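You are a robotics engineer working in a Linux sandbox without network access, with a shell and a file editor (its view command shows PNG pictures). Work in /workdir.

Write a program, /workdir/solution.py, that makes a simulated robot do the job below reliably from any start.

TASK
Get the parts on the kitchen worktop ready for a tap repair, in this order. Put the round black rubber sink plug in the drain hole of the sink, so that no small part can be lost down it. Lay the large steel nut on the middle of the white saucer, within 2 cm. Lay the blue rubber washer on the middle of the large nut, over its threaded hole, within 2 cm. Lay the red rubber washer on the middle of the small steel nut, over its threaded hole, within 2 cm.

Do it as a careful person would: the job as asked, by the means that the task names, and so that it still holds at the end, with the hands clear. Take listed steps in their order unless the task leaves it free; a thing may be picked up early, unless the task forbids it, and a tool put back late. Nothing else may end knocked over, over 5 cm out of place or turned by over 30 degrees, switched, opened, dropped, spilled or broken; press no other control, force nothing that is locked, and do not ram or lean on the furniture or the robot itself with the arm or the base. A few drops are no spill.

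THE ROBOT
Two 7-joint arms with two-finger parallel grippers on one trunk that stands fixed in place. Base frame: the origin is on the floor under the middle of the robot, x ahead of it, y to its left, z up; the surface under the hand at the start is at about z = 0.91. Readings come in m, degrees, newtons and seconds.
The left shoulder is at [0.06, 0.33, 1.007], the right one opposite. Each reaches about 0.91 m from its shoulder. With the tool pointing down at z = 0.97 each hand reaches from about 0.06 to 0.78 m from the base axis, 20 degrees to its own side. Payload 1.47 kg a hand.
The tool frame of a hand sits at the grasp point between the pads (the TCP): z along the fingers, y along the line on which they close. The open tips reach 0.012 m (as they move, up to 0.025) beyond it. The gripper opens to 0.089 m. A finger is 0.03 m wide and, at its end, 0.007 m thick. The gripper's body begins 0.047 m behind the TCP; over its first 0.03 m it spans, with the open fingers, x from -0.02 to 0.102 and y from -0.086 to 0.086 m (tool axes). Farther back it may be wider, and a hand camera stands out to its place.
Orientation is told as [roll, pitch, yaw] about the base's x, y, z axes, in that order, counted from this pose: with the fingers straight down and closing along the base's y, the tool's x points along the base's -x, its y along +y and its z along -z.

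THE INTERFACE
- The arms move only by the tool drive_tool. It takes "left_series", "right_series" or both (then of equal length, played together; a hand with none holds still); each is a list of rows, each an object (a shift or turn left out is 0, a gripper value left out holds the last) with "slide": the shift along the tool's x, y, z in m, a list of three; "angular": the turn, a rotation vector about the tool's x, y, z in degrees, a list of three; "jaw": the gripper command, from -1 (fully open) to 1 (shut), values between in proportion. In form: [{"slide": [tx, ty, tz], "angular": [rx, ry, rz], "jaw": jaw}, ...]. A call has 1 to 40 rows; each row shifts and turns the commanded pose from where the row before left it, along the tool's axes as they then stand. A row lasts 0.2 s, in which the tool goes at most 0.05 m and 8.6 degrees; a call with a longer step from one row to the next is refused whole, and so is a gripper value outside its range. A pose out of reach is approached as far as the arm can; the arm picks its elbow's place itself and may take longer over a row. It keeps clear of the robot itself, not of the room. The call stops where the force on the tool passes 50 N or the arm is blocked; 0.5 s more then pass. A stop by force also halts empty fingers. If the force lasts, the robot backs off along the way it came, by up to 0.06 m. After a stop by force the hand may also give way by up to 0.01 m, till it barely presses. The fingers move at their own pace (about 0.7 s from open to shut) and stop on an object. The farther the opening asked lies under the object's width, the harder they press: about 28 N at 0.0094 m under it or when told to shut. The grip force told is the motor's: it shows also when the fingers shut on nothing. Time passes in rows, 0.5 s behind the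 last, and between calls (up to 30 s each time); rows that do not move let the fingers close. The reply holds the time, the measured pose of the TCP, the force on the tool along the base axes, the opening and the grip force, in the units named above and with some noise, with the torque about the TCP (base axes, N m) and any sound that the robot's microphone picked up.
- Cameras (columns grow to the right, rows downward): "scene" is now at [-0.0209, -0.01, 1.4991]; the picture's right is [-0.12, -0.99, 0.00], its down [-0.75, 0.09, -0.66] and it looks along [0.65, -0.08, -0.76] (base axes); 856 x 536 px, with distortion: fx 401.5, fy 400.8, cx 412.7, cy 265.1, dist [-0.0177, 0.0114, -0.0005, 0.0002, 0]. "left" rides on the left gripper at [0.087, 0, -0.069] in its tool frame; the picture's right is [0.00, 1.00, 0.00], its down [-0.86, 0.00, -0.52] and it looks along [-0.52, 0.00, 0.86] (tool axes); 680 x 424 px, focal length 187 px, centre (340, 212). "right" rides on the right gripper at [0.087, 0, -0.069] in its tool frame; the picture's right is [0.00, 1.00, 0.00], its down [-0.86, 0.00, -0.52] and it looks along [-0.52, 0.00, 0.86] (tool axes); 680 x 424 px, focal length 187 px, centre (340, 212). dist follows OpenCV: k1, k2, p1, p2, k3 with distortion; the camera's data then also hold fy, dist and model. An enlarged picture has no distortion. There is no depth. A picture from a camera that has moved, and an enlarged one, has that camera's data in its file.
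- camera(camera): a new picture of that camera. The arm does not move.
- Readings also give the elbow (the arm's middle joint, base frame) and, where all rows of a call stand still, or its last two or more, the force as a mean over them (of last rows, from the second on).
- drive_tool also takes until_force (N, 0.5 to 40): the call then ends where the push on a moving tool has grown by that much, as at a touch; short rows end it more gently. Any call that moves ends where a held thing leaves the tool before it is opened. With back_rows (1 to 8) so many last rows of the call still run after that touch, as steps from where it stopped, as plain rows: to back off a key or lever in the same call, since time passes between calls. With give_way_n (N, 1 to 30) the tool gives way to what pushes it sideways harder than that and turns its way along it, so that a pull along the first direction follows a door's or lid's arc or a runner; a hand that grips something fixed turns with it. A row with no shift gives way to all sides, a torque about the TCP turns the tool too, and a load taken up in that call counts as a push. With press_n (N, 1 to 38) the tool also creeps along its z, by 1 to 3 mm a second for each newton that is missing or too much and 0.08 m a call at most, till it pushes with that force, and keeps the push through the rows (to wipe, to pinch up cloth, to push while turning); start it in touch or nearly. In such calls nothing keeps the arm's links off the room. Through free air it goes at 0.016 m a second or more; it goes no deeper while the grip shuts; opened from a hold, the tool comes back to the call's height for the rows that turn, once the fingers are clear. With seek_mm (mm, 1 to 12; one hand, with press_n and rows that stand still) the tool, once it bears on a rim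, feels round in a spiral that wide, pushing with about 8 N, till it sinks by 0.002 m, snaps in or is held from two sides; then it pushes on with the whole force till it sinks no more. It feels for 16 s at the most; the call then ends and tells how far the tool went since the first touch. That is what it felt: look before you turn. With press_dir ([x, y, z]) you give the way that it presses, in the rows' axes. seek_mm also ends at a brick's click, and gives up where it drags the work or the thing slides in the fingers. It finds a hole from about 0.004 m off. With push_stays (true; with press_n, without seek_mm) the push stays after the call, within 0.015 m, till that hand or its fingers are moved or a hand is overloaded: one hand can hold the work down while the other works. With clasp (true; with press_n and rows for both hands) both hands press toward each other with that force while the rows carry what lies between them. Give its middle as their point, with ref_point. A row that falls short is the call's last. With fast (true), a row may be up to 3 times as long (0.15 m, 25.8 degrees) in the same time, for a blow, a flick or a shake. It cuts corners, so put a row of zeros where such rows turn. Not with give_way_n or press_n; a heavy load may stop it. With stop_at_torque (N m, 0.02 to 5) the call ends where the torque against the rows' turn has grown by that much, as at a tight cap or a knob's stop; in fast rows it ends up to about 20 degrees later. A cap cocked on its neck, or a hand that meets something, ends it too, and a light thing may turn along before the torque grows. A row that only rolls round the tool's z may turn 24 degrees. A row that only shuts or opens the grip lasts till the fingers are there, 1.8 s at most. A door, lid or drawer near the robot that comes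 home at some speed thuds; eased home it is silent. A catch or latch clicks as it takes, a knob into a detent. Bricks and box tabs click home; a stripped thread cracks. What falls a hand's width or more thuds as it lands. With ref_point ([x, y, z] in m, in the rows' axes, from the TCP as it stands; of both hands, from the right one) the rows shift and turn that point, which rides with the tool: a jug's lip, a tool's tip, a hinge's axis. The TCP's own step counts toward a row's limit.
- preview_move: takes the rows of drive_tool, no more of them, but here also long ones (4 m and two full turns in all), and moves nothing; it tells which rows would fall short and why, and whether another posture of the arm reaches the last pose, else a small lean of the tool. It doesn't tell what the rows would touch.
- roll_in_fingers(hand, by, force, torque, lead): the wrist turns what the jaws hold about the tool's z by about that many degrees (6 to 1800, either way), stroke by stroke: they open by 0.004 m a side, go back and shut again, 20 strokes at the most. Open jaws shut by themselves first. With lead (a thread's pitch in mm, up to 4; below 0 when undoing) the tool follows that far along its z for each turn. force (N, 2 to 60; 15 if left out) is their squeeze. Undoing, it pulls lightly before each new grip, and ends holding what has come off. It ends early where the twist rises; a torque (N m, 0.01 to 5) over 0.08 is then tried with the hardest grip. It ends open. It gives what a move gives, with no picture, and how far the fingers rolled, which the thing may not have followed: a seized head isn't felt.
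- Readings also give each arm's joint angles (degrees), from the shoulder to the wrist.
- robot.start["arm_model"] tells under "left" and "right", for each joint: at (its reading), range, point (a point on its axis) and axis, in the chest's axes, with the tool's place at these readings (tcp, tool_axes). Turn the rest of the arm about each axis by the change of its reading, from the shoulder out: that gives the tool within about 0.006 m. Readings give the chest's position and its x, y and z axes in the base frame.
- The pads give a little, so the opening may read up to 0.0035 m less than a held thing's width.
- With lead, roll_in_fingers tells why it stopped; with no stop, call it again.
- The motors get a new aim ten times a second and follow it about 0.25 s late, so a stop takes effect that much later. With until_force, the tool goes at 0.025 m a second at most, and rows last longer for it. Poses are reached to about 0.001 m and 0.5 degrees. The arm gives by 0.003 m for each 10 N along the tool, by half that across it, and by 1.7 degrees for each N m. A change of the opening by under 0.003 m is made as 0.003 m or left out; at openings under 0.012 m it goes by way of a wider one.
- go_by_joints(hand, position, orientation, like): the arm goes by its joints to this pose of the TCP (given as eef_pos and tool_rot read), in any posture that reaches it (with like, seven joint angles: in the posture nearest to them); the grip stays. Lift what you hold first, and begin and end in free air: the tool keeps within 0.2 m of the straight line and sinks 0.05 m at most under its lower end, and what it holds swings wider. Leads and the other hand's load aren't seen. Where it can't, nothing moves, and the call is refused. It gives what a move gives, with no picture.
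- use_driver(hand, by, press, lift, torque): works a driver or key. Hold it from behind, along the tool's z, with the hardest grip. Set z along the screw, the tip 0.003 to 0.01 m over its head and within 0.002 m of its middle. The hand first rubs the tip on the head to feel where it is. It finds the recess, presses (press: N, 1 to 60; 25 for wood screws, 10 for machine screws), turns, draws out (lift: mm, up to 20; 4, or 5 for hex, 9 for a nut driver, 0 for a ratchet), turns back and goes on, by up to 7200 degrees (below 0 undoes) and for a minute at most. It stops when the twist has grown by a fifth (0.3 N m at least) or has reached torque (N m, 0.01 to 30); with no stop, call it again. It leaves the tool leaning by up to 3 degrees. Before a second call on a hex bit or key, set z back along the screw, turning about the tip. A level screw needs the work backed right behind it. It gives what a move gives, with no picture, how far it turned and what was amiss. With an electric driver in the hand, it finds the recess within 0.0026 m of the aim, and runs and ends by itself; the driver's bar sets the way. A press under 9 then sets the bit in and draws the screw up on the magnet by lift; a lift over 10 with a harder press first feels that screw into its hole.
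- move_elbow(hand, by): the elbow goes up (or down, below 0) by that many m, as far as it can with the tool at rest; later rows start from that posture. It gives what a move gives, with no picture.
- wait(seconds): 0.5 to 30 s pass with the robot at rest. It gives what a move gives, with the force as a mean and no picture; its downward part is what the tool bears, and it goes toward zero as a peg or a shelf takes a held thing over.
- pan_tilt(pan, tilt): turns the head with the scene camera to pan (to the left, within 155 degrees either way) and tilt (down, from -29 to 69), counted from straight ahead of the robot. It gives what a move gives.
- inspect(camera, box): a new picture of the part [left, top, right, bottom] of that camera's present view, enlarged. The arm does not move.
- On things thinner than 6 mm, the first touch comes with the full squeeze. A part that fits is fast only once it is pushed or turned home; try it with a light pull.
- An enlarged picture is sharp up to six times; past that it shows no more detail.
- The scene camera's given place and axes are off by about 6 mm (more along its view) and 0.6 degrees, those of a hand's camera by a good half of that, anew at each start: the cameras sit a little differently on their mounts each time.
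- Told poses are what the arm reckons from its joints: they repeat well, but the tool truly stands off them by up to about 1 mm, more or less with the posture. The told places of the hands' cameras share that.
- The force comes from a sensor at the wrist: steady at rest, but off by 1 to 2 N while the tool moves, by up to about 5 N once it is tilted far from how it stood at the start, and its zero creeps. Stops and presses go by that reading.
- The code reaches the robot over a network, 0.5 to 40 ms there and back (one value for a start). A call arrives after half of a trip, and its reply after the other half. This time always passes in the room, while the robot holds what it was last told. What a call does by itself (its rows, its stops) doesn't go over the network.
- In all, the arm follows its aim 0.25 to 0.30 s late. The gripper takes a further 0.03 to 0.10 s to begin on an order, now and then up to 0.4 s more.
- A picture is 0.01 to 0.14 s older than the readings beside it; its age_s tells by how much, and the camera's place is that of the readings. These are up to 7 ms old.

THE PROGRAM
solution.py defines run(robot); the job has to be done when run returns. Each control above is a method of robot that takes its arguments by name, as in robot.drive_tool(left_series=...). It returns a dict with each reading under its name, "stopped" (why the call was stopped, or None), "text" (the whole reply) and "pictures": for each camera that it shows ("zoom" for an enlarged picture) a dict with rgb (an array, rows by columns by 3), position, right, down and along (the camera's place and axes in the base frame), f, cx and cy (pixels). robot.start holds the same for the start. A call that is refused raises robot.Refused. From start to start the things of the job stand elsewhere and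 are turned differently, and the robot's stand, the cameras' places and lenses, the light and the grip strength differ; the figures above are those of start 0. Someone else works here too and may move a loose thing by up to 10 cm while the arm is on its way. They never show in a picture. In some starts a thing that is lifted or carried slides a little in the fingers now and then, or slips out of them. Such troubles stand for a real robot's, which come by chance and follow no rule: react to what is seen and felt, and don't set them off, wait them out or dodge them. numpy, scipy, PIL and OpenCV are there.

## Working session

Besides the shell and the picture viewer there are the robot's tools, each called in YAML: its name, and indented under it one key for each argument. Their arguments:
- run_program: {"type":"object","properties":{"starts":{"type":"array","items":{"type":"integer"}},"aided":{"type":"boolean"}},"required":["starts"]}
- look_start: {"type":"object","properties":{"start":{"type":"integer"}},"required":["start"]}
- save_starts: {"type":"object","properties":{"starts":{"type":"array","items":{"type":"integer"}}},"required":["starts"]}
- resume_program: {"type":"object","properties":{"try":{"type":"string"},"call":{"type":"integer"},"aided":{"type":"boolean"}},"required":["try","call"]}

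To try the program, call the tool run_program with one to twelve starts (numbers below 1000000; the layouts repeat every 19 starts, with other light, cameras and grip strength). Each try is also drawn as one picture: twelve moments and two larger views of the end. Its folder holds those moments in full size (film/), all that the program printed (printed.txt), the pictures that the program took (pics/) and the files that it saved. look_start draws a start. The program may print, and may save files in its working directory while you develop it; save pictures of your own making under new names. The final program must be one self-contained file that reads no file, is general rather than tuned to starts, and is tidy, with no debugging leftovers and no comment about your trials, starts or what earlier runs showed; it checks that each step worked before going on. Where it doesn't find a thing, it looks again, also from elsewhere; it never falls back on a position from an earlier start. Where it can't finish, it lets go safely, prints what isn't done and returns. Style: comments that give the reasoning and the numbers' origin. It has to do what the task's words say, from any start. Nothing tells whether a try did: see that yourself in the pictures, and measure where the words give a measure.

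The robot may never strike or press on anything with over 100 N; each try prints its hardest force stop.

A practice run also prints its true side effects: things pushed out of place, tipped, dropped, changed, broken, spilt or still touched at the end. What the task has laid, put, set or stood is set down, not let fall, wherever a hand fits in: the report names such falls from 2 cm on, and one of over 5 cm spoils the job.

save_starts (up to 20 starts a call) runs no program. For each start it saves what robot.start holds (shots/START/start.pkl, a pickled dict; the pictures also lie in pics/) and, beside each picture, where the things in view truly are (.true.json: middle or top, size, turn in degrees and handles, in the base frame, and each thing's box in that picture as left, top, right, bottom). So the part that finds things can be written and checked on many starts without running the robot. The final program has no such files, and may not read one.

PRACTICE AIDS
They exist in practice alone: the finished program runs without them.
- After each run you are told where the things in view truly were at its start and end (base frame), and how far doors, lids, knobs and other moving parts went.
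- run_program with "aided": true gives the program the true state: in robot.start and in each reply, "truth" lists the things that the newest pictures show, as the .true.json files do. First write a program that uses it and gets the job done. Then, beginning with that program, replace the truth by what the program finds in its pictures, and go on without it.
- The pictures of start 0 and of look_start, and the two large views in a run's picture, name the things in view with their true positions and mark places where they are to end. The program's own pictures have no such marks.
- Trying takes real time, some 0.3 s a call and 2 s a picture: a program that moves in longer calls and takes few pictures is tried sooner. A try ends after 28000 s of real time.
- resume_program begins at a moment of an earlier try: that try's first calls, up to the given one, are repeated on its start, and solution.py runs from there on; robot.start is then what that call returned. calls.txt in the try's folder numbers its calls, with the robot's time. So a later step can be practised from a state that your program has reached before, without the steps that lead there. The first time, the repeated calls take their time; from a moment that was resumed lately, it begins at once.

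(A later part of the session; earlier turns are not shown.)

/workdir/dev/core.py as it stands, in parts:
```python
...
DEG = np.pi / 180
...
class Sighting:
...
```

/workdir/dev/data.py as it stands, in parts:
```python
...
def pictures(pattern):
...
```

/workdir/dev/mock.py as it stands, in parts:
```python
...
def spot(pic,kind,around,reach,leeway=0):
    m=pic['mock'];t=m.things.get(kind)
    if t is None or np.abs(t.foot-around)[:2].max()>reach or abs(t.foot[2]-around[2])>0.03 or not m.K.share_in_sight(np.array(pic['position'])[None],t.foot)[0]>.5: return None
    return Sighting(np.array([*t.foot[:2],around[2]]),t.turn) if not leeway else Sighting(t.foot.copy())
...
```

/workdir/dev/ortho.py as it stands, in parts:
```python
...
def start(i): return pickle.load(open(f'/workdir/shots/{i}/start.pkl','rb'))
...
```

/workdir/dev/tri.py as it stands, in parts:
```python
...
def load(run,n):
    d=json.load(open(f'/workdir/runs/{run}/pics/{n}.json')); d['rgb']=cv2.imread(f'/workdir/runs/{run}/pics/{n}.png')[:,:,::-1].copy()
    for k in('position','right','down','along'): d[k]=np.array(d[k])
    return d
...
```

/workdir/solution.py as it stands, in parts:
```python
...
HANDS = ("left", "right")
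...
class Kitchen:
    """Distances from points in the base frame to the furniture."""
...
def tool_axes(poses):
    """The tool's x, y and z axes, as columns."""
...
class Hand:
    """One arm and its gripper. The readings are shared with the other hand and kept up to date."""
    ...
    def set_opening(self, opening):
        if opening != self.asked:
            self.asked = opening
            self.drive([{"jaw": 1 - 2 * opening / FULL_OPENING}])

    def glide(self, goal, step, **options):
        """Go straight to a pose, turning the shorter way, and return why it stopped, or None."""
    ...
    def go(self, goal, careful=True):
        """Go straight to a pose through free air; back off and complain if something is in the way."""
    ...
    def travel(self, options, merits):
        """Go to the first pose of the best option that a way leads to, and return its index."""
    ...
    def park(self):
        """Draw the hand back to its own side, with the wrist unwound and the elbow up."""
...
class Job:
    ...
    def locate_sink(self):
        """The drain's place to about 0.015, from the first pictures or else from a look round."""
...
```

```bash
cd /workdir; cat dev/data.py; cat dev/show.py; cat > dev/x.py <<'E'
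import sys; sys.path.insert(0,'/workdir/dev')
from data import *
for p in pictures('016_start205'):
    for c,n,around,reach,eye,s in p['queries']:
        if n=='large nut' and c<112:
            t=p['T']['m sixteen nut']
            print(p['id'],c,reach,np.round(around,3),s and (np.round(s[0],4),round(s[1]/DEG,1),round(s[2],3),round(s[3],2)),t['centre'],t['yaw'],t['tilt'])
E
python3 dev/x.py
```

```text
import sys,glob,pickle,json,os; sys.path.insert(0,'/workdir/dev')
import numpy as np,cv2,core
from core import *
np.set_printoptions(suppress=True,linewidth=200,precision=4)
NAMES={'sink plug':'sink plug','large nut':'m sixteen nut','small nut':'m ten nut','blue washer':'trap washer','red washer':'hose washer','saucer':'saucer','key tag':'key tag','drain':'sink outlet'}
KINDS={k.name:k for k in (*LOOSE,DRAIN)}
def pictures(pattern):
    for d in sorted(glob.glob(f'/workdir/runs/{pattern}*')):
        if not os.path.exists(d+'/log.pkl'): continue
        L=pickle.load(open(d+'/log.pkl','rb')); files=[f for f in sorted(glob.glob(d+'/pics/*.png')) if '/000_' not in f]
        st={};T={};n=0;asked={'left':.089,'right':.089}
        for i,(name,args,r) in enumerate(L['log']):
            st.update(r)
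            for h in HANDS:
                for row in args.get(h+'_series',[]):
                    if 'jaw' in row: asked[h]=(1-row['jaw'])/2*.089
            for t in r.get('truth') or []: T[t['name']]=t
            if i==0: continue
            for c,p in (r.get('pictures') or {}).items():
                p=dict(p); f=files[n]; n+=1
                p['rgb']=cv2.imread(f)[:,:,::-1].copy(); p['file']=f; p['id']=d.split('/')[-1][:3]+d.split('start')[-1].rjust(4,'_')+'/'+f.split('/')[-1][:3]; p['run']=d
                p['cam']=cam=args.get('camera','scene'); p['T']=dict(T); p['queries']=[q for q in L['queries'] if q[0]==i]
                for k in('position','right','down','along'): p[k]=np.array(p[k],float)
                if cam in HANDS:
                    p['tcp']=np.array(st[cam+'_eef_pos']); p['axes']=Rotation.from_euler('xyz',st[cam+'_tool_rot'],degrees=True).as_matrix()@TOOL_AT_REST; p['w']=st[cam+'_width']; p['holding']=p['w']>asked[cam]+.0015
                yield p
def foot(p,kind,T='truth'):
    t=p[T].get(NAMES[kind.name])
    if t is None: return None
    if kind is DRAIN: return np.array(t['top'])
    return np.array([*t['centre'][:2],t['foot_top_z'][0]])
def calibrated(pattern):
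    C=pickle.load(open('/workdir/dev/cal.pkl','rb'))
    for p in pictures(pattern):
        if (p['id'][:7],p['cam']) in C: p['position']=p['position']+p['axes']@C[p['id'][:7],p['cam']]
        yield p
def poly(r,sides,turn=0):
    n=sides or 32; a=turn+(np.arange(n+1)+.5)*2*np.pi/n
    return r/(np.cos(np.pi/n) if sides else 1)*np.column_stack([np.cos(a),np.sin(a)])
import sys; sys.path.insert(0,'/workdir/dev')
from data import *
ids=sys.argv[3:]; cols=int(sys.argv[1]); w=int(sys.argv[2]); ims=[]
P={p['id']:p for r in sorted({i[:7] for i in ids}) for p in calibrated(r[:3]+'_start'+r[3:].strip('_')) if p['id'] in ids}
for i in ids:
    p=P[i]; im=(255*(p['rgb']/255)**0.7).astype('u1')[:,:,::-1].copy()
    for k in LOOSE:
        f=foot(p,k) if 'truth' in p else None
        if f is not None:
            u,v=project(p,f)
            if abs(u)<2000 and abs(v)<2000: cv2.putText(im,k.name[:2],(int(u),int(v)),0,0.5,(255,0,255),1)
    im=cv2.resize(im,(w,int(w*.625)),interpolation=cv2.INTER_AREA); cv2.putText(im,i,(4,14),0,0.45,(0,255,255),1); ims.append(im)
while len(ims)%cols: ims.append(ims[0]*0)
cv2.imwrite('/workdir/dev/t.png',np.vstack([np.hstack(ims[i:i+cols]) for i in range(0,len(ims),cols)]))
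016_205/016 12 0.17 [ 0.644 -0.025  0.912] None [0.604, -0.207, 0.916] 68.0 0
016_205/021 16 0.06 [ 0.689 -0.121  0.912] None [0.604, -0.207, 0.916] 68.0 0
016_205/024 18 0.06 [ 0.696 -0.124  0.912] None [0.604, -0.207, 0.916] 68.0 0
016_205/044 33 0.17 [0.511 0.365 0.767] None [0.604, -0.207, 0.916] 68.0 0
016_205/047 35 0.06 [0.492 0.46  0.767] None [0.604, -0.207, 0.916] 68.0 0
016_205/049 37 0.06 [0.492 0.461 0.767] None [0.604, -0.207, 0.916] 68.0 0
016_205/061 47 0.17 [0.591 0.347 0.767] None [0.604, -0.207, 0.916] 68.0 0
016_205/064 49 0.06 [0.585 0.345 0.767] None [0.604, -0.207, 0.916] 68.0 0
016_205/066 51 0.06 [0.586 0.345 0.767] None [0.604, -0.207, 0.916] 68.0 0
016_205/083 66 0.06 [0.574 0.345 0.767] None [0.604, -0.207, 0.916] 68.0 0
016_205/084 67 0.17 [ 0.444 -0.305  0.91 ] (array([ 0.5974, -0.2028,  0.91  ]), np.float64(7.0), np.float64(1.013), np.float64(0.86)) [0.604, -0.207, 0.916] 68.0 0
016_205/094 75 0.03 [ 0.597 -0.203  0.91 ] (array([ 0.603 , -0.2063,  0.91  ]), np.float64(7.0), np.float64(0.987), np.float64(0.93)) [0.604, -0.207, 0.916] 68.0 0
016_205/096 77 0.03 [ 0.603 -0.206  0.91 ] (array([ 0.6033, -0.2063,  0.91  ]), np.float64(7.0), np.float64(0.987), np.float64(0.92)) [0.604, -0.207, 0.916] 68.0 0
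016_205/107 87 0.03 [ 0.603 -0.206  0.91 ] None [0.525, -0.239, 0.916] 64.0 0
016_205/108 88 0.13 [ 0.603 -0.206  0.91 ] None [0.525, -0.239, 0.916] 64.0 0
016_205/109 89 0.17 [ 0.603 -0.206  0.91 ] None [0.525, -0.239, 0.916] 64.0 0
016_205/110 90 0.17 [ 0.603 -0.206  0.91 ] (array([ 0.5194, -0.2343,  0.91  ]), np.float64(3.0), np.float64(1.013), np.float64(0.89)) [0.525, -0.239, 0.916] 64.0 0
016_205/114 93 0.03 [ 0.519 -0.234  0.91 ] (array([ 0.525 , -0.2389,  0.91  ]), np.float64(3.0), np.float64(1.013), np.float64(0.92)) [0.525, -0.239, 0.916] 64.0 0
016_205/116 95 0.03 [ 0.525 -0.239  0.91 ] (array([ 0.5251, -0.2388,  0.91  ]), np.float64(3.0), np.float64(1.0), np.float64(0.91)) [0.525, -0.239, 0.916] 64.0 0
016_205/130 108 0.17 [ 0.397 -0.241  0.91 ] None [0.431, -0.27, 0.924] -70.0 15
016_205/131 109 0.17 [ 0.397 -0.241  0.91 ] None [0.431, -0.27, 0.924] -70.0 15
016_205/132 110 0.17 [ 0.444 -0.305  0.91 ] (array([ 0.4293, -0.269 ,  0.91  ]), np.float64(47.0), np.float64(1.039), np.float64(0.46)) [0.431, -0.27, 0.924] -70.0 15
016_205/132 110 0.012 [ 0.43  -0.268  0.914] (array([ 0.4305, -0.2682,  0.9145]), np.float64(47.0), np.float64(1.039), np.float64(0.53)) [0.431, -0.27, 0.924] -70.0 15
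```

```bash
cd /workdir; cat > dev/x.py <<'E'
import pickle,glob,numpy as np
for d in sorted(glob.glob('/workdir/runs/01[3456]_*')):
    try: L=pickle.load(open(d+'/log.pkl','rb'))['log']
    except: continue
    T={}
    for i,(n,a,r) in enumerate(L):
        old=dict(T)
        for t in r.get('truth') or []: T[t['name']]=t
        for h in('left','right'):
            rows=a.get(h+'_series',[]) if a else []
            if rows and 'jaw' in rows[0] and abs((1-rows[0]['jaw'])/2*.089-.016)<.001:
                print(d[-12:],i,h,r[h+'_width'],r[h+'_tool_rot'],old['m sixteen nut']['yaw'],T['m sixteen nut']['yaw'],(r[h+'_tool_rot'][2]-old['m sixteen nut']['yaw'])%60, T['m sixteen nut'].get('size'))
E
python3 dev/x.py
```

```text
014_start190 47 right 0.0288 [-0.1, -0.1, -159.1] -129.0 -129.0 29.900000000000006 [0.029, 0.025, 0.013]
014_start191 49 right 0.0288 [-0.3, -0.1, -157.1] -7.0 -7.0 29.900000000000006 [0.029, 0.025, 0.013]
014_start192 51 right 0.0289 [0.0, 0.2, 178.0] 148.0 148.0 30.0 [0.029, 0.025, 0.013]
014_start193 48 right 0.0288 [0.0, -0.1, 170.2] -160.0 -160.0 30.19999999999999 [0.029, 0.025, 0.013]
014_start194 47 left 0.0288 [-0.1, 0.0, 118.1] -92.0 -92.0 30.099999999999994 [0.029, 0.025, 0.013]
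014_start195 49 right 0.0288 [0.1, 0.0, -163.0] 167.0 167.0 30.0 [0.029, 0.025, 0.013]
014_start197 50 right 0.0287 [0.0, 0.0, -163.9] 166.0 166.0 30.100000000000023 [0.029, 0.025, 0.013]
014_start198 49 right 0.0288 [0.0, 0.0, 173.8] 24.0 24.0 29.80000000000001 [0.029, 0.025, 0.013]
014_start199 54 right 0.0288 [0.1, 0.0, 146.2] -64.0 -64.0 30.19999999999999 [0.029, 0.025, 0.013]
015_start200 92 right 0.0288 [-0.1, 0.0, 172.6] -156.0 -157.0 28.600000000000023 [0.029, 0.025, 0.013]
015_start201 83 right 0.0287 [0.3, -0.2, 150.2] -1.0 -1.0 31.19999999999999 [0.029, 0.025, 0.013]
015_start202 84 right 0.0287 [0.0, 0.0, -170.0] -140.0 -140.0 30.0 [0.029, 0.025, 0.013]
015_start203 82 right 0.0288 [0.2, 0.2, -152.9] 176.0 176.0 31.100000000000023 [0.029, 0.025, 0.013]
016_start205 81 right 0.0164 [-0.2, 0.0, -142.8] 64.0 64.0 33.19999999999999 [0.029, 0.025, 0.013]
016_start205 99 right 0.0288 [0.3, 10.2, 153.0] 64.0 64.0 29.0 [0.029, 0.025, 0.013]
```

```bash
cd /workdir; ls runs | head -30; for d in runs/007* runs/008* runs/011* runs/012* runs/013*; do echo $d; ls $d; grep -n -i "width\|0.02[4-9]" $d/printed.txt | head -8 | cut -c1-200; done 2>&1 | head -90
```

```text
002_start0
003_start4
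004_start4
005_start14
006_start14
007_start6
008_start14
009_start14
010_start5
011_start18
012_start18
013_start18
014_start190
014_start191
014_start192
014_start193
014_start194
014_start195
014_start196
014_start197
014_start198
014_start199
015_start200
015_start201
015_start202
015_start203
016_start204
016_start205
runs/007_start6
calls.txt
film
film.png
log.pkl
pics
printed.txt
solution.py
4:   T m sixteen nut [0.453, -0.371, 0.916] -59.0 0 [0.029, 0.025, 0.013] [0.91, 0.923]
7:   T m sixteen nut [0.453, -0.371, 0.916] -59.0 0 [0.029, 0.025, 0.013] [0.91, 0.923]
11:jaw 0.6404494382022472 [0.453, -0.3707, 0.9384] F [0.4, 0.1, -0.1] w 0.0248 g 27.7 None
12:   T m sixteen nut [0.453, -0.371, 0.916] -58.0 0 [0.029, 0.025, 0.013] [0.91, 0.923]
13:go right [ 0.453 -0.371  0.965] [   0.    0. -179.] -> [0.4521, -0.3708, 0.965] [-0.1, 0.1, -179.0] F [0.1, 0.1, -0.5] w 0.0248 t 14.7 None []
14:   T m sixteen nut [0.452, -0.371, 0.943] -58.0 0 [0.029, 0.025, 0.013] [0.937, 0.95]
16:go right [ 0.532  -0.2443  0.97  ] [   0.    0. -179.] -> [0.5323, -0.2455, 0.9709] [0.1, 0.0, -179.0] F [0.2, -0.1, -0.1] w 0.0248 t 16.8 None []
17:   T m sixteen nut [0.532, -0.246, 0.949] -59.0 0 [0.029, 0.025, 0.013] [0.942, 0.955]
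runs/008_start14
calls.txt
film
film.png
pics
printed.txt
solution.py
8:tilt 50 asked [-0.026  0.015  0.   ] moved [-0.058  0.043  0.   ]
runs/011_start18
calls.txt
film
film.png
log.pkl
pics
printed.txt
solution.py
verb.txt
runs/012_start18
calls.txt
film
film.png
log.pkl
pics
printed.txt
solution.py
verb.txt
runs/013_start18
calls.txt
film
film.png
log.pkl
pics
printed.txt
solution.py
verb.txt
```

```bash
cd /workdir; python3 dev/show.py 3 520 016_205/116 016_205/127 016_205/129 016_205/130 016_205/136 016_205/137 2>&1 | tail -3; ls runs/016_start205/pics | sed -n '30,90p' | tr '\n' ' '
```

```text
    p=P[i]; im=(255*(p['rgb']/255)**0.7).astype('u1')[:,:,::-1].copy()
      ~^^^
KeyError: '016_205/127'
074_zoom.png 083_zoom.json 083_zoom.png 084_zoom.json 084_zoom.png 093_zoom.json 093_zoom.png 094_zoom.json 094_zoom.png 096_zoom.json 096_zoom.png 106_zoom.json 106_zoom.png 107_zoom.json 107_zoom.png 108_zoom.json 108_zoom.png 109_zoom.json 109_zoom.png 110_zoom.json 110_zoom.png 113_zoom.json 113_zoom.png 114_zoom.json 114_zoom.png 116_zoom.json 116_zoom.png 125_zoom.json 125_zoom.png 126_zoom.json 126_zoom.png 130_zoom.json 130_zoom.png 131_zoom.json 131_zoom.png 132_zoom.json 132_zoom.png 135_zoom.json 135_zoom.png 136_zoom.json 136_zoom.png 137_zoom.json 137_zoom.png 138_zoom.json 138_zoom.png 139_zoom.json 139_zoom.png 140_zoom.json 140_zoom.png 141_zoom.json 141_zoom.png 142_zoom.json 142_zoom.png 143_zoom.json 143_zoom.png 146_scene.json 146_scene.png 147_zoom.json 147_zoom.png 149_scene.json 149_scene.png 
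```

```bash
cd /workdir; python3 dev/show.py 3 520 016_205/116 016_205/125 016_205/126 016_205/130 016_205/136 016_205/137 2>&1 | tail -3; ls runs/007_start6/pics
```

```text
000_left.json
000_left.png
000_right.json
000_right.png
000_scene.json
000_scene.png
005_right.json
005_right.png
008_right.json
008_right.png
009_zoom.json
009_zoom.png
015_right.json
015_right.png
016_zoom.json
016_zoom.png
018_right.json
018_right.png
020_right.json
020_right.png
021_zoom.json
021_zoom.png
025_right.json
025_right.png
028_right.json
028_right.png
029_zoom.json
029_zoom.png
033_right.json
033_right.png
034_zoom.json
034_zoom.png
039_right.json
039_right.png
040_zoom.json
040_zoom.png
043_right.json
043_right.png
045_right.json
045_right.png
046_zoom.json
046_zoom.png
049_right.json
049_right.png
053_right.json
053_right.png
054_zoom.json
054_zoom.png
057_right.json
057_right.png
058_zoom.json
058_zoom.png
064_right.json
064_right.png
065_zoom.json
065_zoom.png
067_right.json
067_right.png
069_right.json
069_right.png
070_zoom.json
070_zoom.png
074_right.json
074_right.png
077_right.json
077_right.png
078_zoom.json
078_zoom.png
```

View /workdir/dev/t.png

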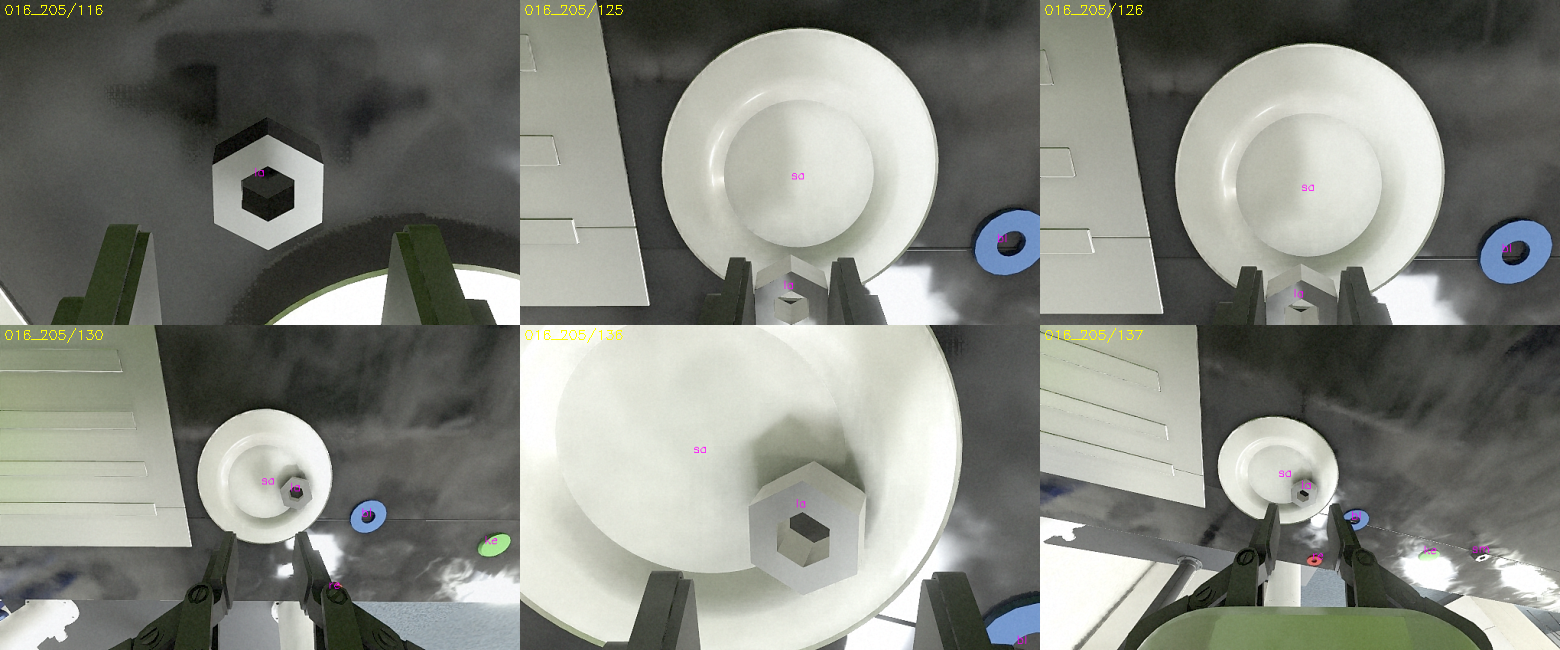

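```bash
cd /workdir
cat dev/log.py; cat dev/build.py; cat > dev/t_probe.py <<'E'
def run(robot):
    robot = Logged(robot) if 'Logged' in globals() else robot
    job = Job(robot)
    T = {t['name']: t for t in robot.start['truth']}
    job.kitchen = Kitchen(job.locate_sink())
    job.hands = left, right = [Hand(job.robot, job.readings, name, job.kitchen) for name in HANDS]
    left.other, right.other = right, left
    left.park(); right.park()
    c = np.array([*T['saucer']['centre'][:2], 0.91]); print(T['saucer'])
    right.set_opening(0.0)
    tilt = 35 * DEG
    def pose(r, z):
        p = np.array([0, 0, 0, 0, tilt, 0.]); ax = tool_axes(p)
        p[:3] = c + (-r, 0, z) - ax @ (-0.015, 0, 0.0243)
        return p
    right.travel(pose(0, 0.05)[None, None], [0])
    for r in (0, .02, .03, .035, .04, .045, .05, .055, .059, .08):
        right.go(pose(r, 0.022))
        s = right.glide(pose(r, -0.003), 0.001, until_force=0.7)
        tip = right.position + right.axes @ (-0.015, 0, 0.0243) - c
        t = [t for t in job.readings.get('truth', []) if t['name'] == 'saucer']
        print(r, np.round(tip, 4), job.readings['right_force'], t and (t[0]['centre'], t[0]['tilt']))
        right.go(pose(r, 0.022))
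    right.go(pose(r, 0.05))
E
python3 dev/build.py t_probe; tail -5 solution.py
```

```text
import pickle as _pickle, time as _time
class _Logged:
    def __init__(s, robot):
        s._r = robot; s.start = robot.start; s.Refused = robot.Refused; s.log = []; s.T = {}; s.note('start', {}, robot.start)
    def note(s, name, args, reply):
        for t in reply.get('truth') or []: s.T[t['name']] = t
        for p in (reply.get('pictures') or {}).values():
            p['truth'] = {t['name']: t for t in reply.get('truth') or []}; p['call'] = len(s.log)
        s.log.append((name, args, {k: ({c: {a: b for a, b in p.items() if a != 'rgb'} for c, p in v.items()} if k == 'pictures' and v else v) for k, v in reply.items()}))
    def __getattr__(s, name):
        def call(**args):
            reply = getattr(s._r, name)(**args); s.note(name, args, reply); return reply
        return call
_run = run
QUERIES = []
def run(robot):
    r = _Logged(robot); t = _time.time()
    try: _run(r)
    finally:
        _pickle.dump({'log': r.log, 'queries': QUERIES}, open('log.pkl', 'wb')); print('cpu', round(_time.process_time()), 'wall', round(_time.time() - t))
import glob,sys
src=''.join(open(f).read() for f in sorted(glob.glob('/workdir/src/*.py')))
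open('/workdir/dev/core.py','w').write(src)
if len(sys.argv)>1:
    for h in sys.argv[1:]:
        if h!='final': src+='\n\n'+open(f'/workdir/dev/{h}.py').read()
    open('/workdir/solution.py','w').write(src.rstrip('\n')+'\n')
        tip = right.position + right.axes @ (-0.015, 0, 0.0243) - c
        t = [t for t in job.readings.get('truth', []) if t['name'] == 'saucer']
        print(r, np.round(tip, 4), job.readings['right_force'], t and (t[0]['centre'], t[0]['tilt']))
        right.go(pose(r, 0.022))
    right.go(pose(r, 0.05))
```

run_program:
  starts: [205]
  aided: true

```text
start 205: the program ran to its end; ended at 78 s after 40 calls; force stops 0; side effects: none; picture: runs/017_start205/film.png
truly, at the start (base frame, m): sink plug middle [0.697, -0.124, 0.925], turned -14.0 degrees; sink outlet top [0.575, 0.345, 0.767], turned -90.0 degrees; m sixteen nut middle [0.604, -0.207, 0.916], turned 68.0 degrees; saucer middle [0.437, -0.241, 0.919], turned 121.0 degrees; trap washer middle [0.403, -0.349, 0.911], turned -45.0 degrees; hose washer middle [0.303, -0.329, 0.911], turned -52.0 degrees; m ten nut middle [0.396, -0.568, 0.914], turned -5.0 degrees; key tag middle [0.37, -0.498, 0.911], turned 0.0 degrees; sponge middle [0.632, 0.6, 0.926]; dishwasher rinse key middle [0.298, -0.226, 0.835], slid to -0.0 (shut 0.0, open 0.003); dishwasher start key middle [0.298, -0.315, 0.815], slid to -0.0 (shut 0.0, open 0.003); dishwasher quick key middle [0.298, -0.188, 0.835], slid to -0.0 (shut 0.0, open 0.003); dishwasher eco key middle [0.298, -0.15, 0.835], slid to -0.0 (shut 0.0, open 0.003); dishwasher power key middle [0.298, -0.107, 0.835], slid to -0.0 (shut 0.0, open 0.003); washing-up liquid bottle middle [0.765, 0.6, 1.04],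 turned -48.0 degrees; soap pump middle [0.841, 0.555, 1.125], slid to -0.0 (shut 0.0, open 0.013)
truly, at the end (base frame, m): sink plug middle [0.697, -0.124, 0.925], turned -14.0 degrees; sink outlet top [0.575, 0.345, 0.767], turned -90.0 degrees; m sixteen nut middle [0.604, -0.207, 0.916], turned 68.0 degrees; saucer middle [0.436, -0.241, 0.919], turned 120.0 degrees; trap washer middle [0.403, -0.349, 0.911], turned -45.0 degrees; hose washer middle [0.303, -0.329, 0.911], turned -52.0 degrees; m ten nut middle [0.396, -0.568, 0.914], turned -5.0 degrees; dishwasher rinse key middle [0.298, -0.226, 0.835], slid to -0.0 (shut 0.0, open 0.003); dishwasher quick key middle [0.298, -0.188, 0.835], slid to -0.0 (shut 0.0, open 0.003); dishwasher eco key middle [0.298, -0.15, 0.835], slid to -0.0 (shut 0.0, open 0.003); dishwasher start key middle [0.298, -0.315, 0.815], slid to -0.0 (shut 0.0, open 0.003); dishwasher power key middle [0.298, -0.107, 0.835], slid to -0.0 (shut 0.0, open 0.003); key tag middle [0.37, -0.498, 0.911], turned 0.0 degrees; tap lever middle [0.673, 0.026, 1.064], turned to -0.0 degrees (shut 0.0, open 28.0); kettle cord middle [0.797, -0.266, 0.945]
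truly, parts that move: dishwasher rinse key slides from 0 (shut) to 3 (open) mm: -0 at the start, -0 to -0 on the way, -0 at the end; dishwasher start key slides from 0 (shut) to 3 (open) mm: -0 at the start, -0 to -0 on the way, -0 at the end; dishwasher quick key slides from 0 (shut) to 3 (open) mm: -0 at the start, -0 to -0 on the way, -0 at the end; dishwasher eco key slides from 0 (shut) to 3 (open) mm: -0 at the start, -0 to -0 on the way, -0 at the end; dishwasher power key slides from 0 (shut) to 3 (open) mm: -0 at the start, -0 to -0 on the way, -0 at the end; soap pump slides from 0 (shut) to 13 (open) mm: -0 at the start, -0 to -0 on the way, -0 at the end; cutlery drawer slides from 0 (shut) to 420 (open) mm: 0 at the start, 0 to 0 on the way, 0 at the end; tap lever turns from 0 (shut) to 28 (open) degrees: -0 at the start, -0 to -0 on the way, -0 at the end
{'name': 'saucer', 'centre': [0.437, -0.241, 0.919], 'size': [0.12, 0.12, 0.018], 'yaw': 121.0, 'tilt': 0, 'foot_top_z': [0.91, 0.928]}
0 [-0.0006 -0.0004  0.0048] [-0.2, 0.1, 0.8] ([0.437, -0.241, 0.919], 0)
0.02 [-0.0212 -0.0004  0.009 ] [0.1, 0.3, 0.2] ([0.437, -0.241, 0.919], 0)
0.03 [-0.0306 -0.0004  0.0073] [0.1, 0.2, 0.3] ([0.437, -0.241, 0.919], 0)
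0.035 [-0.0352 -0.0008  0.0186] [-0.1, 0.1, 0.0] ([0.437, -0.241, 0.919], 0)
0.04 [-0.0402  0.0003  0.0096] [0.1, 0.4, 0.4] ([0.437, -0.241, 0.919], 0)
0.045 [-0.0452 -0.0003  0.0115] [0.4, 0.4, 0.5] ([0.437, -0.241, 0.919], 0)
0.05 [-0.051   0.0002  0.014 ] [0.4, 0.5, 0.5] ([0.436, -0.241, 0.919], 0)
0.055 [-0.0558  0.0002  0.0161] [0.2, 0.4, 0.3] ([0.436, -0.241, 0.919], 0)
0.059 [-0.0591 -0.0002  0.0169] [-0.2, 0.5, 0.2] ([0.436, -0.241, 0.919], 0)
0.08 [-0.0802 -0.0007  0.0177] [0.3, 0.2, 0.0] ([0.436, -0.241, 0.919], 0)
```

```bash
cd /workdir; cp -r src /tmp/src_ctx4
cat dev/ed.py; cat dev/mock.py; cat dev/stress.py; cat dev/verb.py; cat dev/aid.py
```

```text
def sub(f,*pairs):
    f='/workdir/src/'+f if '/' not in f else f
    s=open(f).read()
    for a,b in pairs:
        assert s.count(a)==1,(f,s.count(a),a); s=s.replace(a,b)
    open(f,'w').write(s)
"kinematic stand-in for the robot, with truth perception"
import sys,time; sys.path.insert(0,'/workdir/dev')
import core, ortho
from core import *
NAMES={'sink plug':'sink plug','large nut':'m sixteen nut','small nut':'m ten nut','blue washer':'trap washer','red washer':'hose washer','saucer':'saucer','key tag':'key tag'}
class Mock:
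    class Refused(Exception): pass
    def __init__(s,i,move=None):
        s.start=ortho.start(i); T=ortho.truth(i); s.o=np.array(T['sink outlet']['top'])
        if len([n for n in NAMES.values() if n in T])<7:
            import json,glob
            T={**json.load(open('/workdir/dev/extra.json')).get(str(i),{}),**T}
        s.K=Kitchen(s.o[:2]); s.things={}
        for k in LOOSE:
            t=T.get(NAMES[k.name])
            if t is None: print('no truth',k.name); continue
            p=np.array(t['centre']); p[2]=s.K.surface(p); s.things[k]=Sighting(p,t['yaw']*DEG)
        s.things[DRAIN]=Sighting(s.o)
        s.st={k:v for k,v in s.start.items() if k!='pictures'}; s.arm={h:Arm(s.start['arm_model'][h],np.array(s.start['chest position']),sd) for h,sd in(('left',1),('right',-1))}
        s.hold=None; s.calls=0; s.pics=0; s.t=0; s.minroom=1; s.trace=[]
    def axes(s,h): return Rotation.from_euler('xyz',s.st[h+'_tool_rot'],degrees=True).as_matrix()@TOOL_AT_REST
    def drive_tool(s,until_force=None,**k):
        (key,rows),=k.items(); h=key[:-7]; s.calls+=1; assert len(rows)<=40
        p=np.array(s.st[h+'_eef_pos'],float);R=s.axes(h);q=np.radians(s.st[h+'_joint angles']);A=s.arm[h];stop=None;w=s.st[h+'_width']
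        for r in rows:
            if 'jaw' in r:
                w=(1-r['jaw'])/2*0.089
                if s.hold and s.hold[0]==h and w>s.hold[1].grasp.width: s.hold=None
                for kd,t in s.things.items():
                    d=(t.foot-p)@R
                    if kd.grasp and np.linalg.norm(d-[0,0,0.025])<0.03 and w<kd.grasp.width and not s.hold and abs(d[1])<0.012 and not any(np.linalg.norm(u.foot-t.foot-kd.seat*UP)<0.004 for kk,u in s.things.items() if kk is not kd and kd.seat):
                        w=kd.grasp.width;d=(t.foot+.75*kd.height*UP-p)@R-.75*kd.height*upright(np.arctan2(R[2,0],-R[2,2]));s.hold=(h,kd,d)
                continue
            sl=np.array(r['slide']);an=np.array(r['angular']);assert np.linalg.norm(sl)<=0.05 and np.linalg.norm(an)<=8.6
            s.t+=max(0.2,np.linalg.norm(sl)/0.025 if until_force else 0)
            p=p+R@sl;R=R@Rotation.from_rotvec(an,degrees=True).as_matrix()
            if until_force in (TOUCH,PLUG_PUSH):
                if s.hold and s.hold[0]==h:
                    f=p+R@s.hold[2];z=s.K.surface(f)
                    for kd,t in s.things.items():
                        if kd is not s.hold[1] and kd.seat and np.linalg.norm(t.foot[:2]-f[:2])<kd.radius: z=max(z,t.foot[2]+kd.seat)
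                else:
                    f=p+R[:,2]*tip_length(w)-(abs(R[2,0])*0.015+abs(R[2,1])*(w/2+.007))*UP;z=s.K.surface(f)
                    if np.linalg.norm(s.things[PLUG].foot[:2]-f[:2])<0.025: z+=0.007
                if f[2]<z: p[2]+=z-f[2];stop='touch'
            x,y,z=R.T;pose=np.array([*p,np.arctan2(y[0],-y[1]),np.arctan2(x[2],-z[2]),-np.arcsin(y[2])])
            qq,m=A.follow(q,np.array([[pose,pose]]));q=qq[0,-1]
            c,rad,parts=A.balls(q[None],finger_balls(w));dd=(s.K.from_fixtures(c)-rad)[0];d=dd.min()
            if d<s.minroom and s.calls>6: s.minroom=d;s.where=(s.calls,h,int(parts[dd.argmin()]),(c[0,dd.argmin()]-s.K.origin).round(3))
            s.trace.append((h,q,w))
            assert m[0,-1]<0.005,m
            if s.hold and s.hold[0]==h: s.things[s.hold[1]].foot=p+R@s.hold[2]
            if stop: break
        s.t+=0.5
        s.st.update({h+'_eef_pos':p.tolist(),h+'_tool_rot':Rotation.from_matrix(R@TOOL_AT_REST).as_euler('xyz',degrees=True).tolist(),h+'_joint angles':np.degrees(q).tolist(),h+'_width':w,'stopped':stop})
        return dict(s.st)
    def move_elbow(s,hand,by):
        A=s.arm[hand];q=np.radians(s.st[hand+'_joint angles']);R=s.axes(hand);x,y,z=R.T;pose=np.array([*s.st[hand+'_eef_pos'],np.arctan2(y[0],-y[1]),np.arctan2(x[2],-z[2]),-np.arcsin(y[2])])
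        for _ in range(30):
            qs=A.follow(q+np.random.default_rng(_).normal(0,0.05,(12,7)),np.tile(pose,(12,2,1)))[0][:,-1];qs=np.vstack([q,qs])
            e=A.frames(qs)[0][:,3,2]-0.002*np.abs(qs-q).sum(1);q=qs[e.argmax()]
        s.st[hand+'_joint angles']=np.degrees(q).tolist();s.st['stopped']=None;return dict(s.st)
    def pan_tilt(s,**k): return {}
    def pic(s,c):
        s.pics+=1;p=dict(s.start['pictures'][c]);p['mock']=s
        if c!='scene': p['position']=np.array(s.st[c+'_eef_pos'])+s.axes(c)@CAMERA_IN_TOOL;p['along']=s.axes(c)@[-.52,0,.86]
        return p
    def camera(s,camera): return {'pictures':{camera:s.pic(camera)}}
    def inspect(s,camera,box): return {'pictures':{'zoom':s.pic(camera)}}
def spot(pic,kind,around,reach,leeway=0):
    m=pic['mock'];t=m.things.get(kind)
    if t is None or np.abs(t.foot-around)[:2].max()>reach or abs(t.foot[2]-around[2])>0.03 or not m.K.share_in_sight(np.array(pic['position'])[None],t.foot)[0]>.5: return None
    return Sighting(np.array([*t.foot[:2],around[2]]),t.turn) if not leeway else Sighting(t.foot.copy())
core.spot=spot
core.camera_error=lambda *a:(np.zeros(3),1)
core.Job.locate_sink=lambda self:self.robot.o[:2]
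_tr=Hand.travel
def travel(self,options,merits):
    t=time.time();i=_tr(self,options,merits);o=options[i]
    if VERB: print('   ',self.name,(o[0,:3]-self.kitchen.origin).round(3),np.degrees(o[0,3:]).round(),'merit',np.max(merits).round(4),'n',np.isfinite(merits).sum(),'q',np.degrees(self.joints).round(),f'{time.time()-t:.1f}s')
    return i
Hand.travel=travel
VERB=True
if __name__=='__main__':
    VERB='v' in sys.argv
    for i in [int(a) for a in sys.argv[1:] if a!='v']:
        m=Mock(i);t=time.time();print('== start',i,'plug',(m.things[PLUG].foot-m.o).round(3))
        try: run(m)
        except Setback as e: print('ABORT',e)
        print('   calls',m.calls,'pics',m.pics,'robot t',round(m.t),'cpu',round(time.time()-t),'min room',round(m.minroom,4),m.where)
import sys; sys.path.insert(0,'/workdir/dev')
import mock; from mock import *
import io,contextlib,traceback
mock.VERB="v" in sys.argv
for seed in range(int(sys.argv[1]),int(sys.argv[2])):
    rng=np.random.default_rng(seed); i=seed%19; m=Mock(i); mv=''
    if seed>=19:
      for _ in range(100):
        k=PLUG if "p" in sys.argv else LOOSE[rng.integers(6)]; a=rng.uniform(0,6.28); p=m.things[k].foot+rng.uniform(.04,.1)*np.array([np.cos(a),np.sin(a),0]); l=p-m.K.origin
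        if m.K.from_fixtures((p+.01*UP)[None])[0]>k.radius+.01 and inset(l,BASIN)<-k.radius and l[0]>FRONT_EDGE+k.radius and all(np.linalg.norm(t.foot-p)>kk.radius+k.radius+.02 for kk,t in m.things.items() if kk is not k): break
      p[2]=m.K.surface(p); m.things[k].foot=p; mv=f'{k.name} {l[:2].round(3)}'
    t=time.time(); out=io.StringIO()
    with contextlib.redirect_stdout(out):
        try: run(m)
        except Exception as e: print('ABORT',repr(e),traceback.format_exc()[-300:] if not isinstance(e,Setback) else '')
    if mock.VERB: print(out.getvalue())
    msg=[l for l in out.getvalue().split('\n') if l and 'its middle' not in l]
    print(seed,i,mv,'t',round(m.t),'pics',m.pics,'cpu',round(time.time()-t),'room %.3f'%m.minroom,sorted(set(msg))[:9],len(msg) or '',flush=True)
_travel = Hand.travel
def _tr(self, options, merits):
    i = _travel(self, options, merits); o = options[i][0]
    print('  #%d' % len(self.robot.log), self.name[0], (o[:3] - self.kitchen.origin).round(3), np.degrees(o[3:]).round(), 'm %.3f' % merits[i], file=open('verb.txt', 'a'))
    return i
Hand.travel = _tr
_NAMES={'sink plug':'sink plug','large nut':'m sixteen nut','small nut':'m ten nut','blue washer':'trap washer','red washer':'hose washer','saucer':'saucer','key tag':'key tag','drain':'sink outlet'}
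_ORIGIN=[]
def spot(picture, kind, around, reach):
    QUERIES.append((picture['call'], kind.name, np.array(around), reach, np.array(picture['position'])))
    t = picture['truth'].get(_NAMES[kind.name])
    if kind is DRAIN: return Sighting(np.array([*_ORIGIN[0], around[2]]))
    if t is None: return None
    p = np.array(t['centre'])
    if np.abs(p - around)[:2].max() > reach or abs(p[2] - kind.height / 2 - around[2]) > 0.02: return None
    return Sighting(np.array([p[0], p[1], around[2]]), t['yaw'] * DEG)
def spot_sink(*a): return _ORIGIN[0], 3
def _locate(self):
    _ORIGIN.append(np.array(self.robot.T['sink outlet']['top'][:2])); return _ORIGIN[0]
Job.locate_sink = _locate
```

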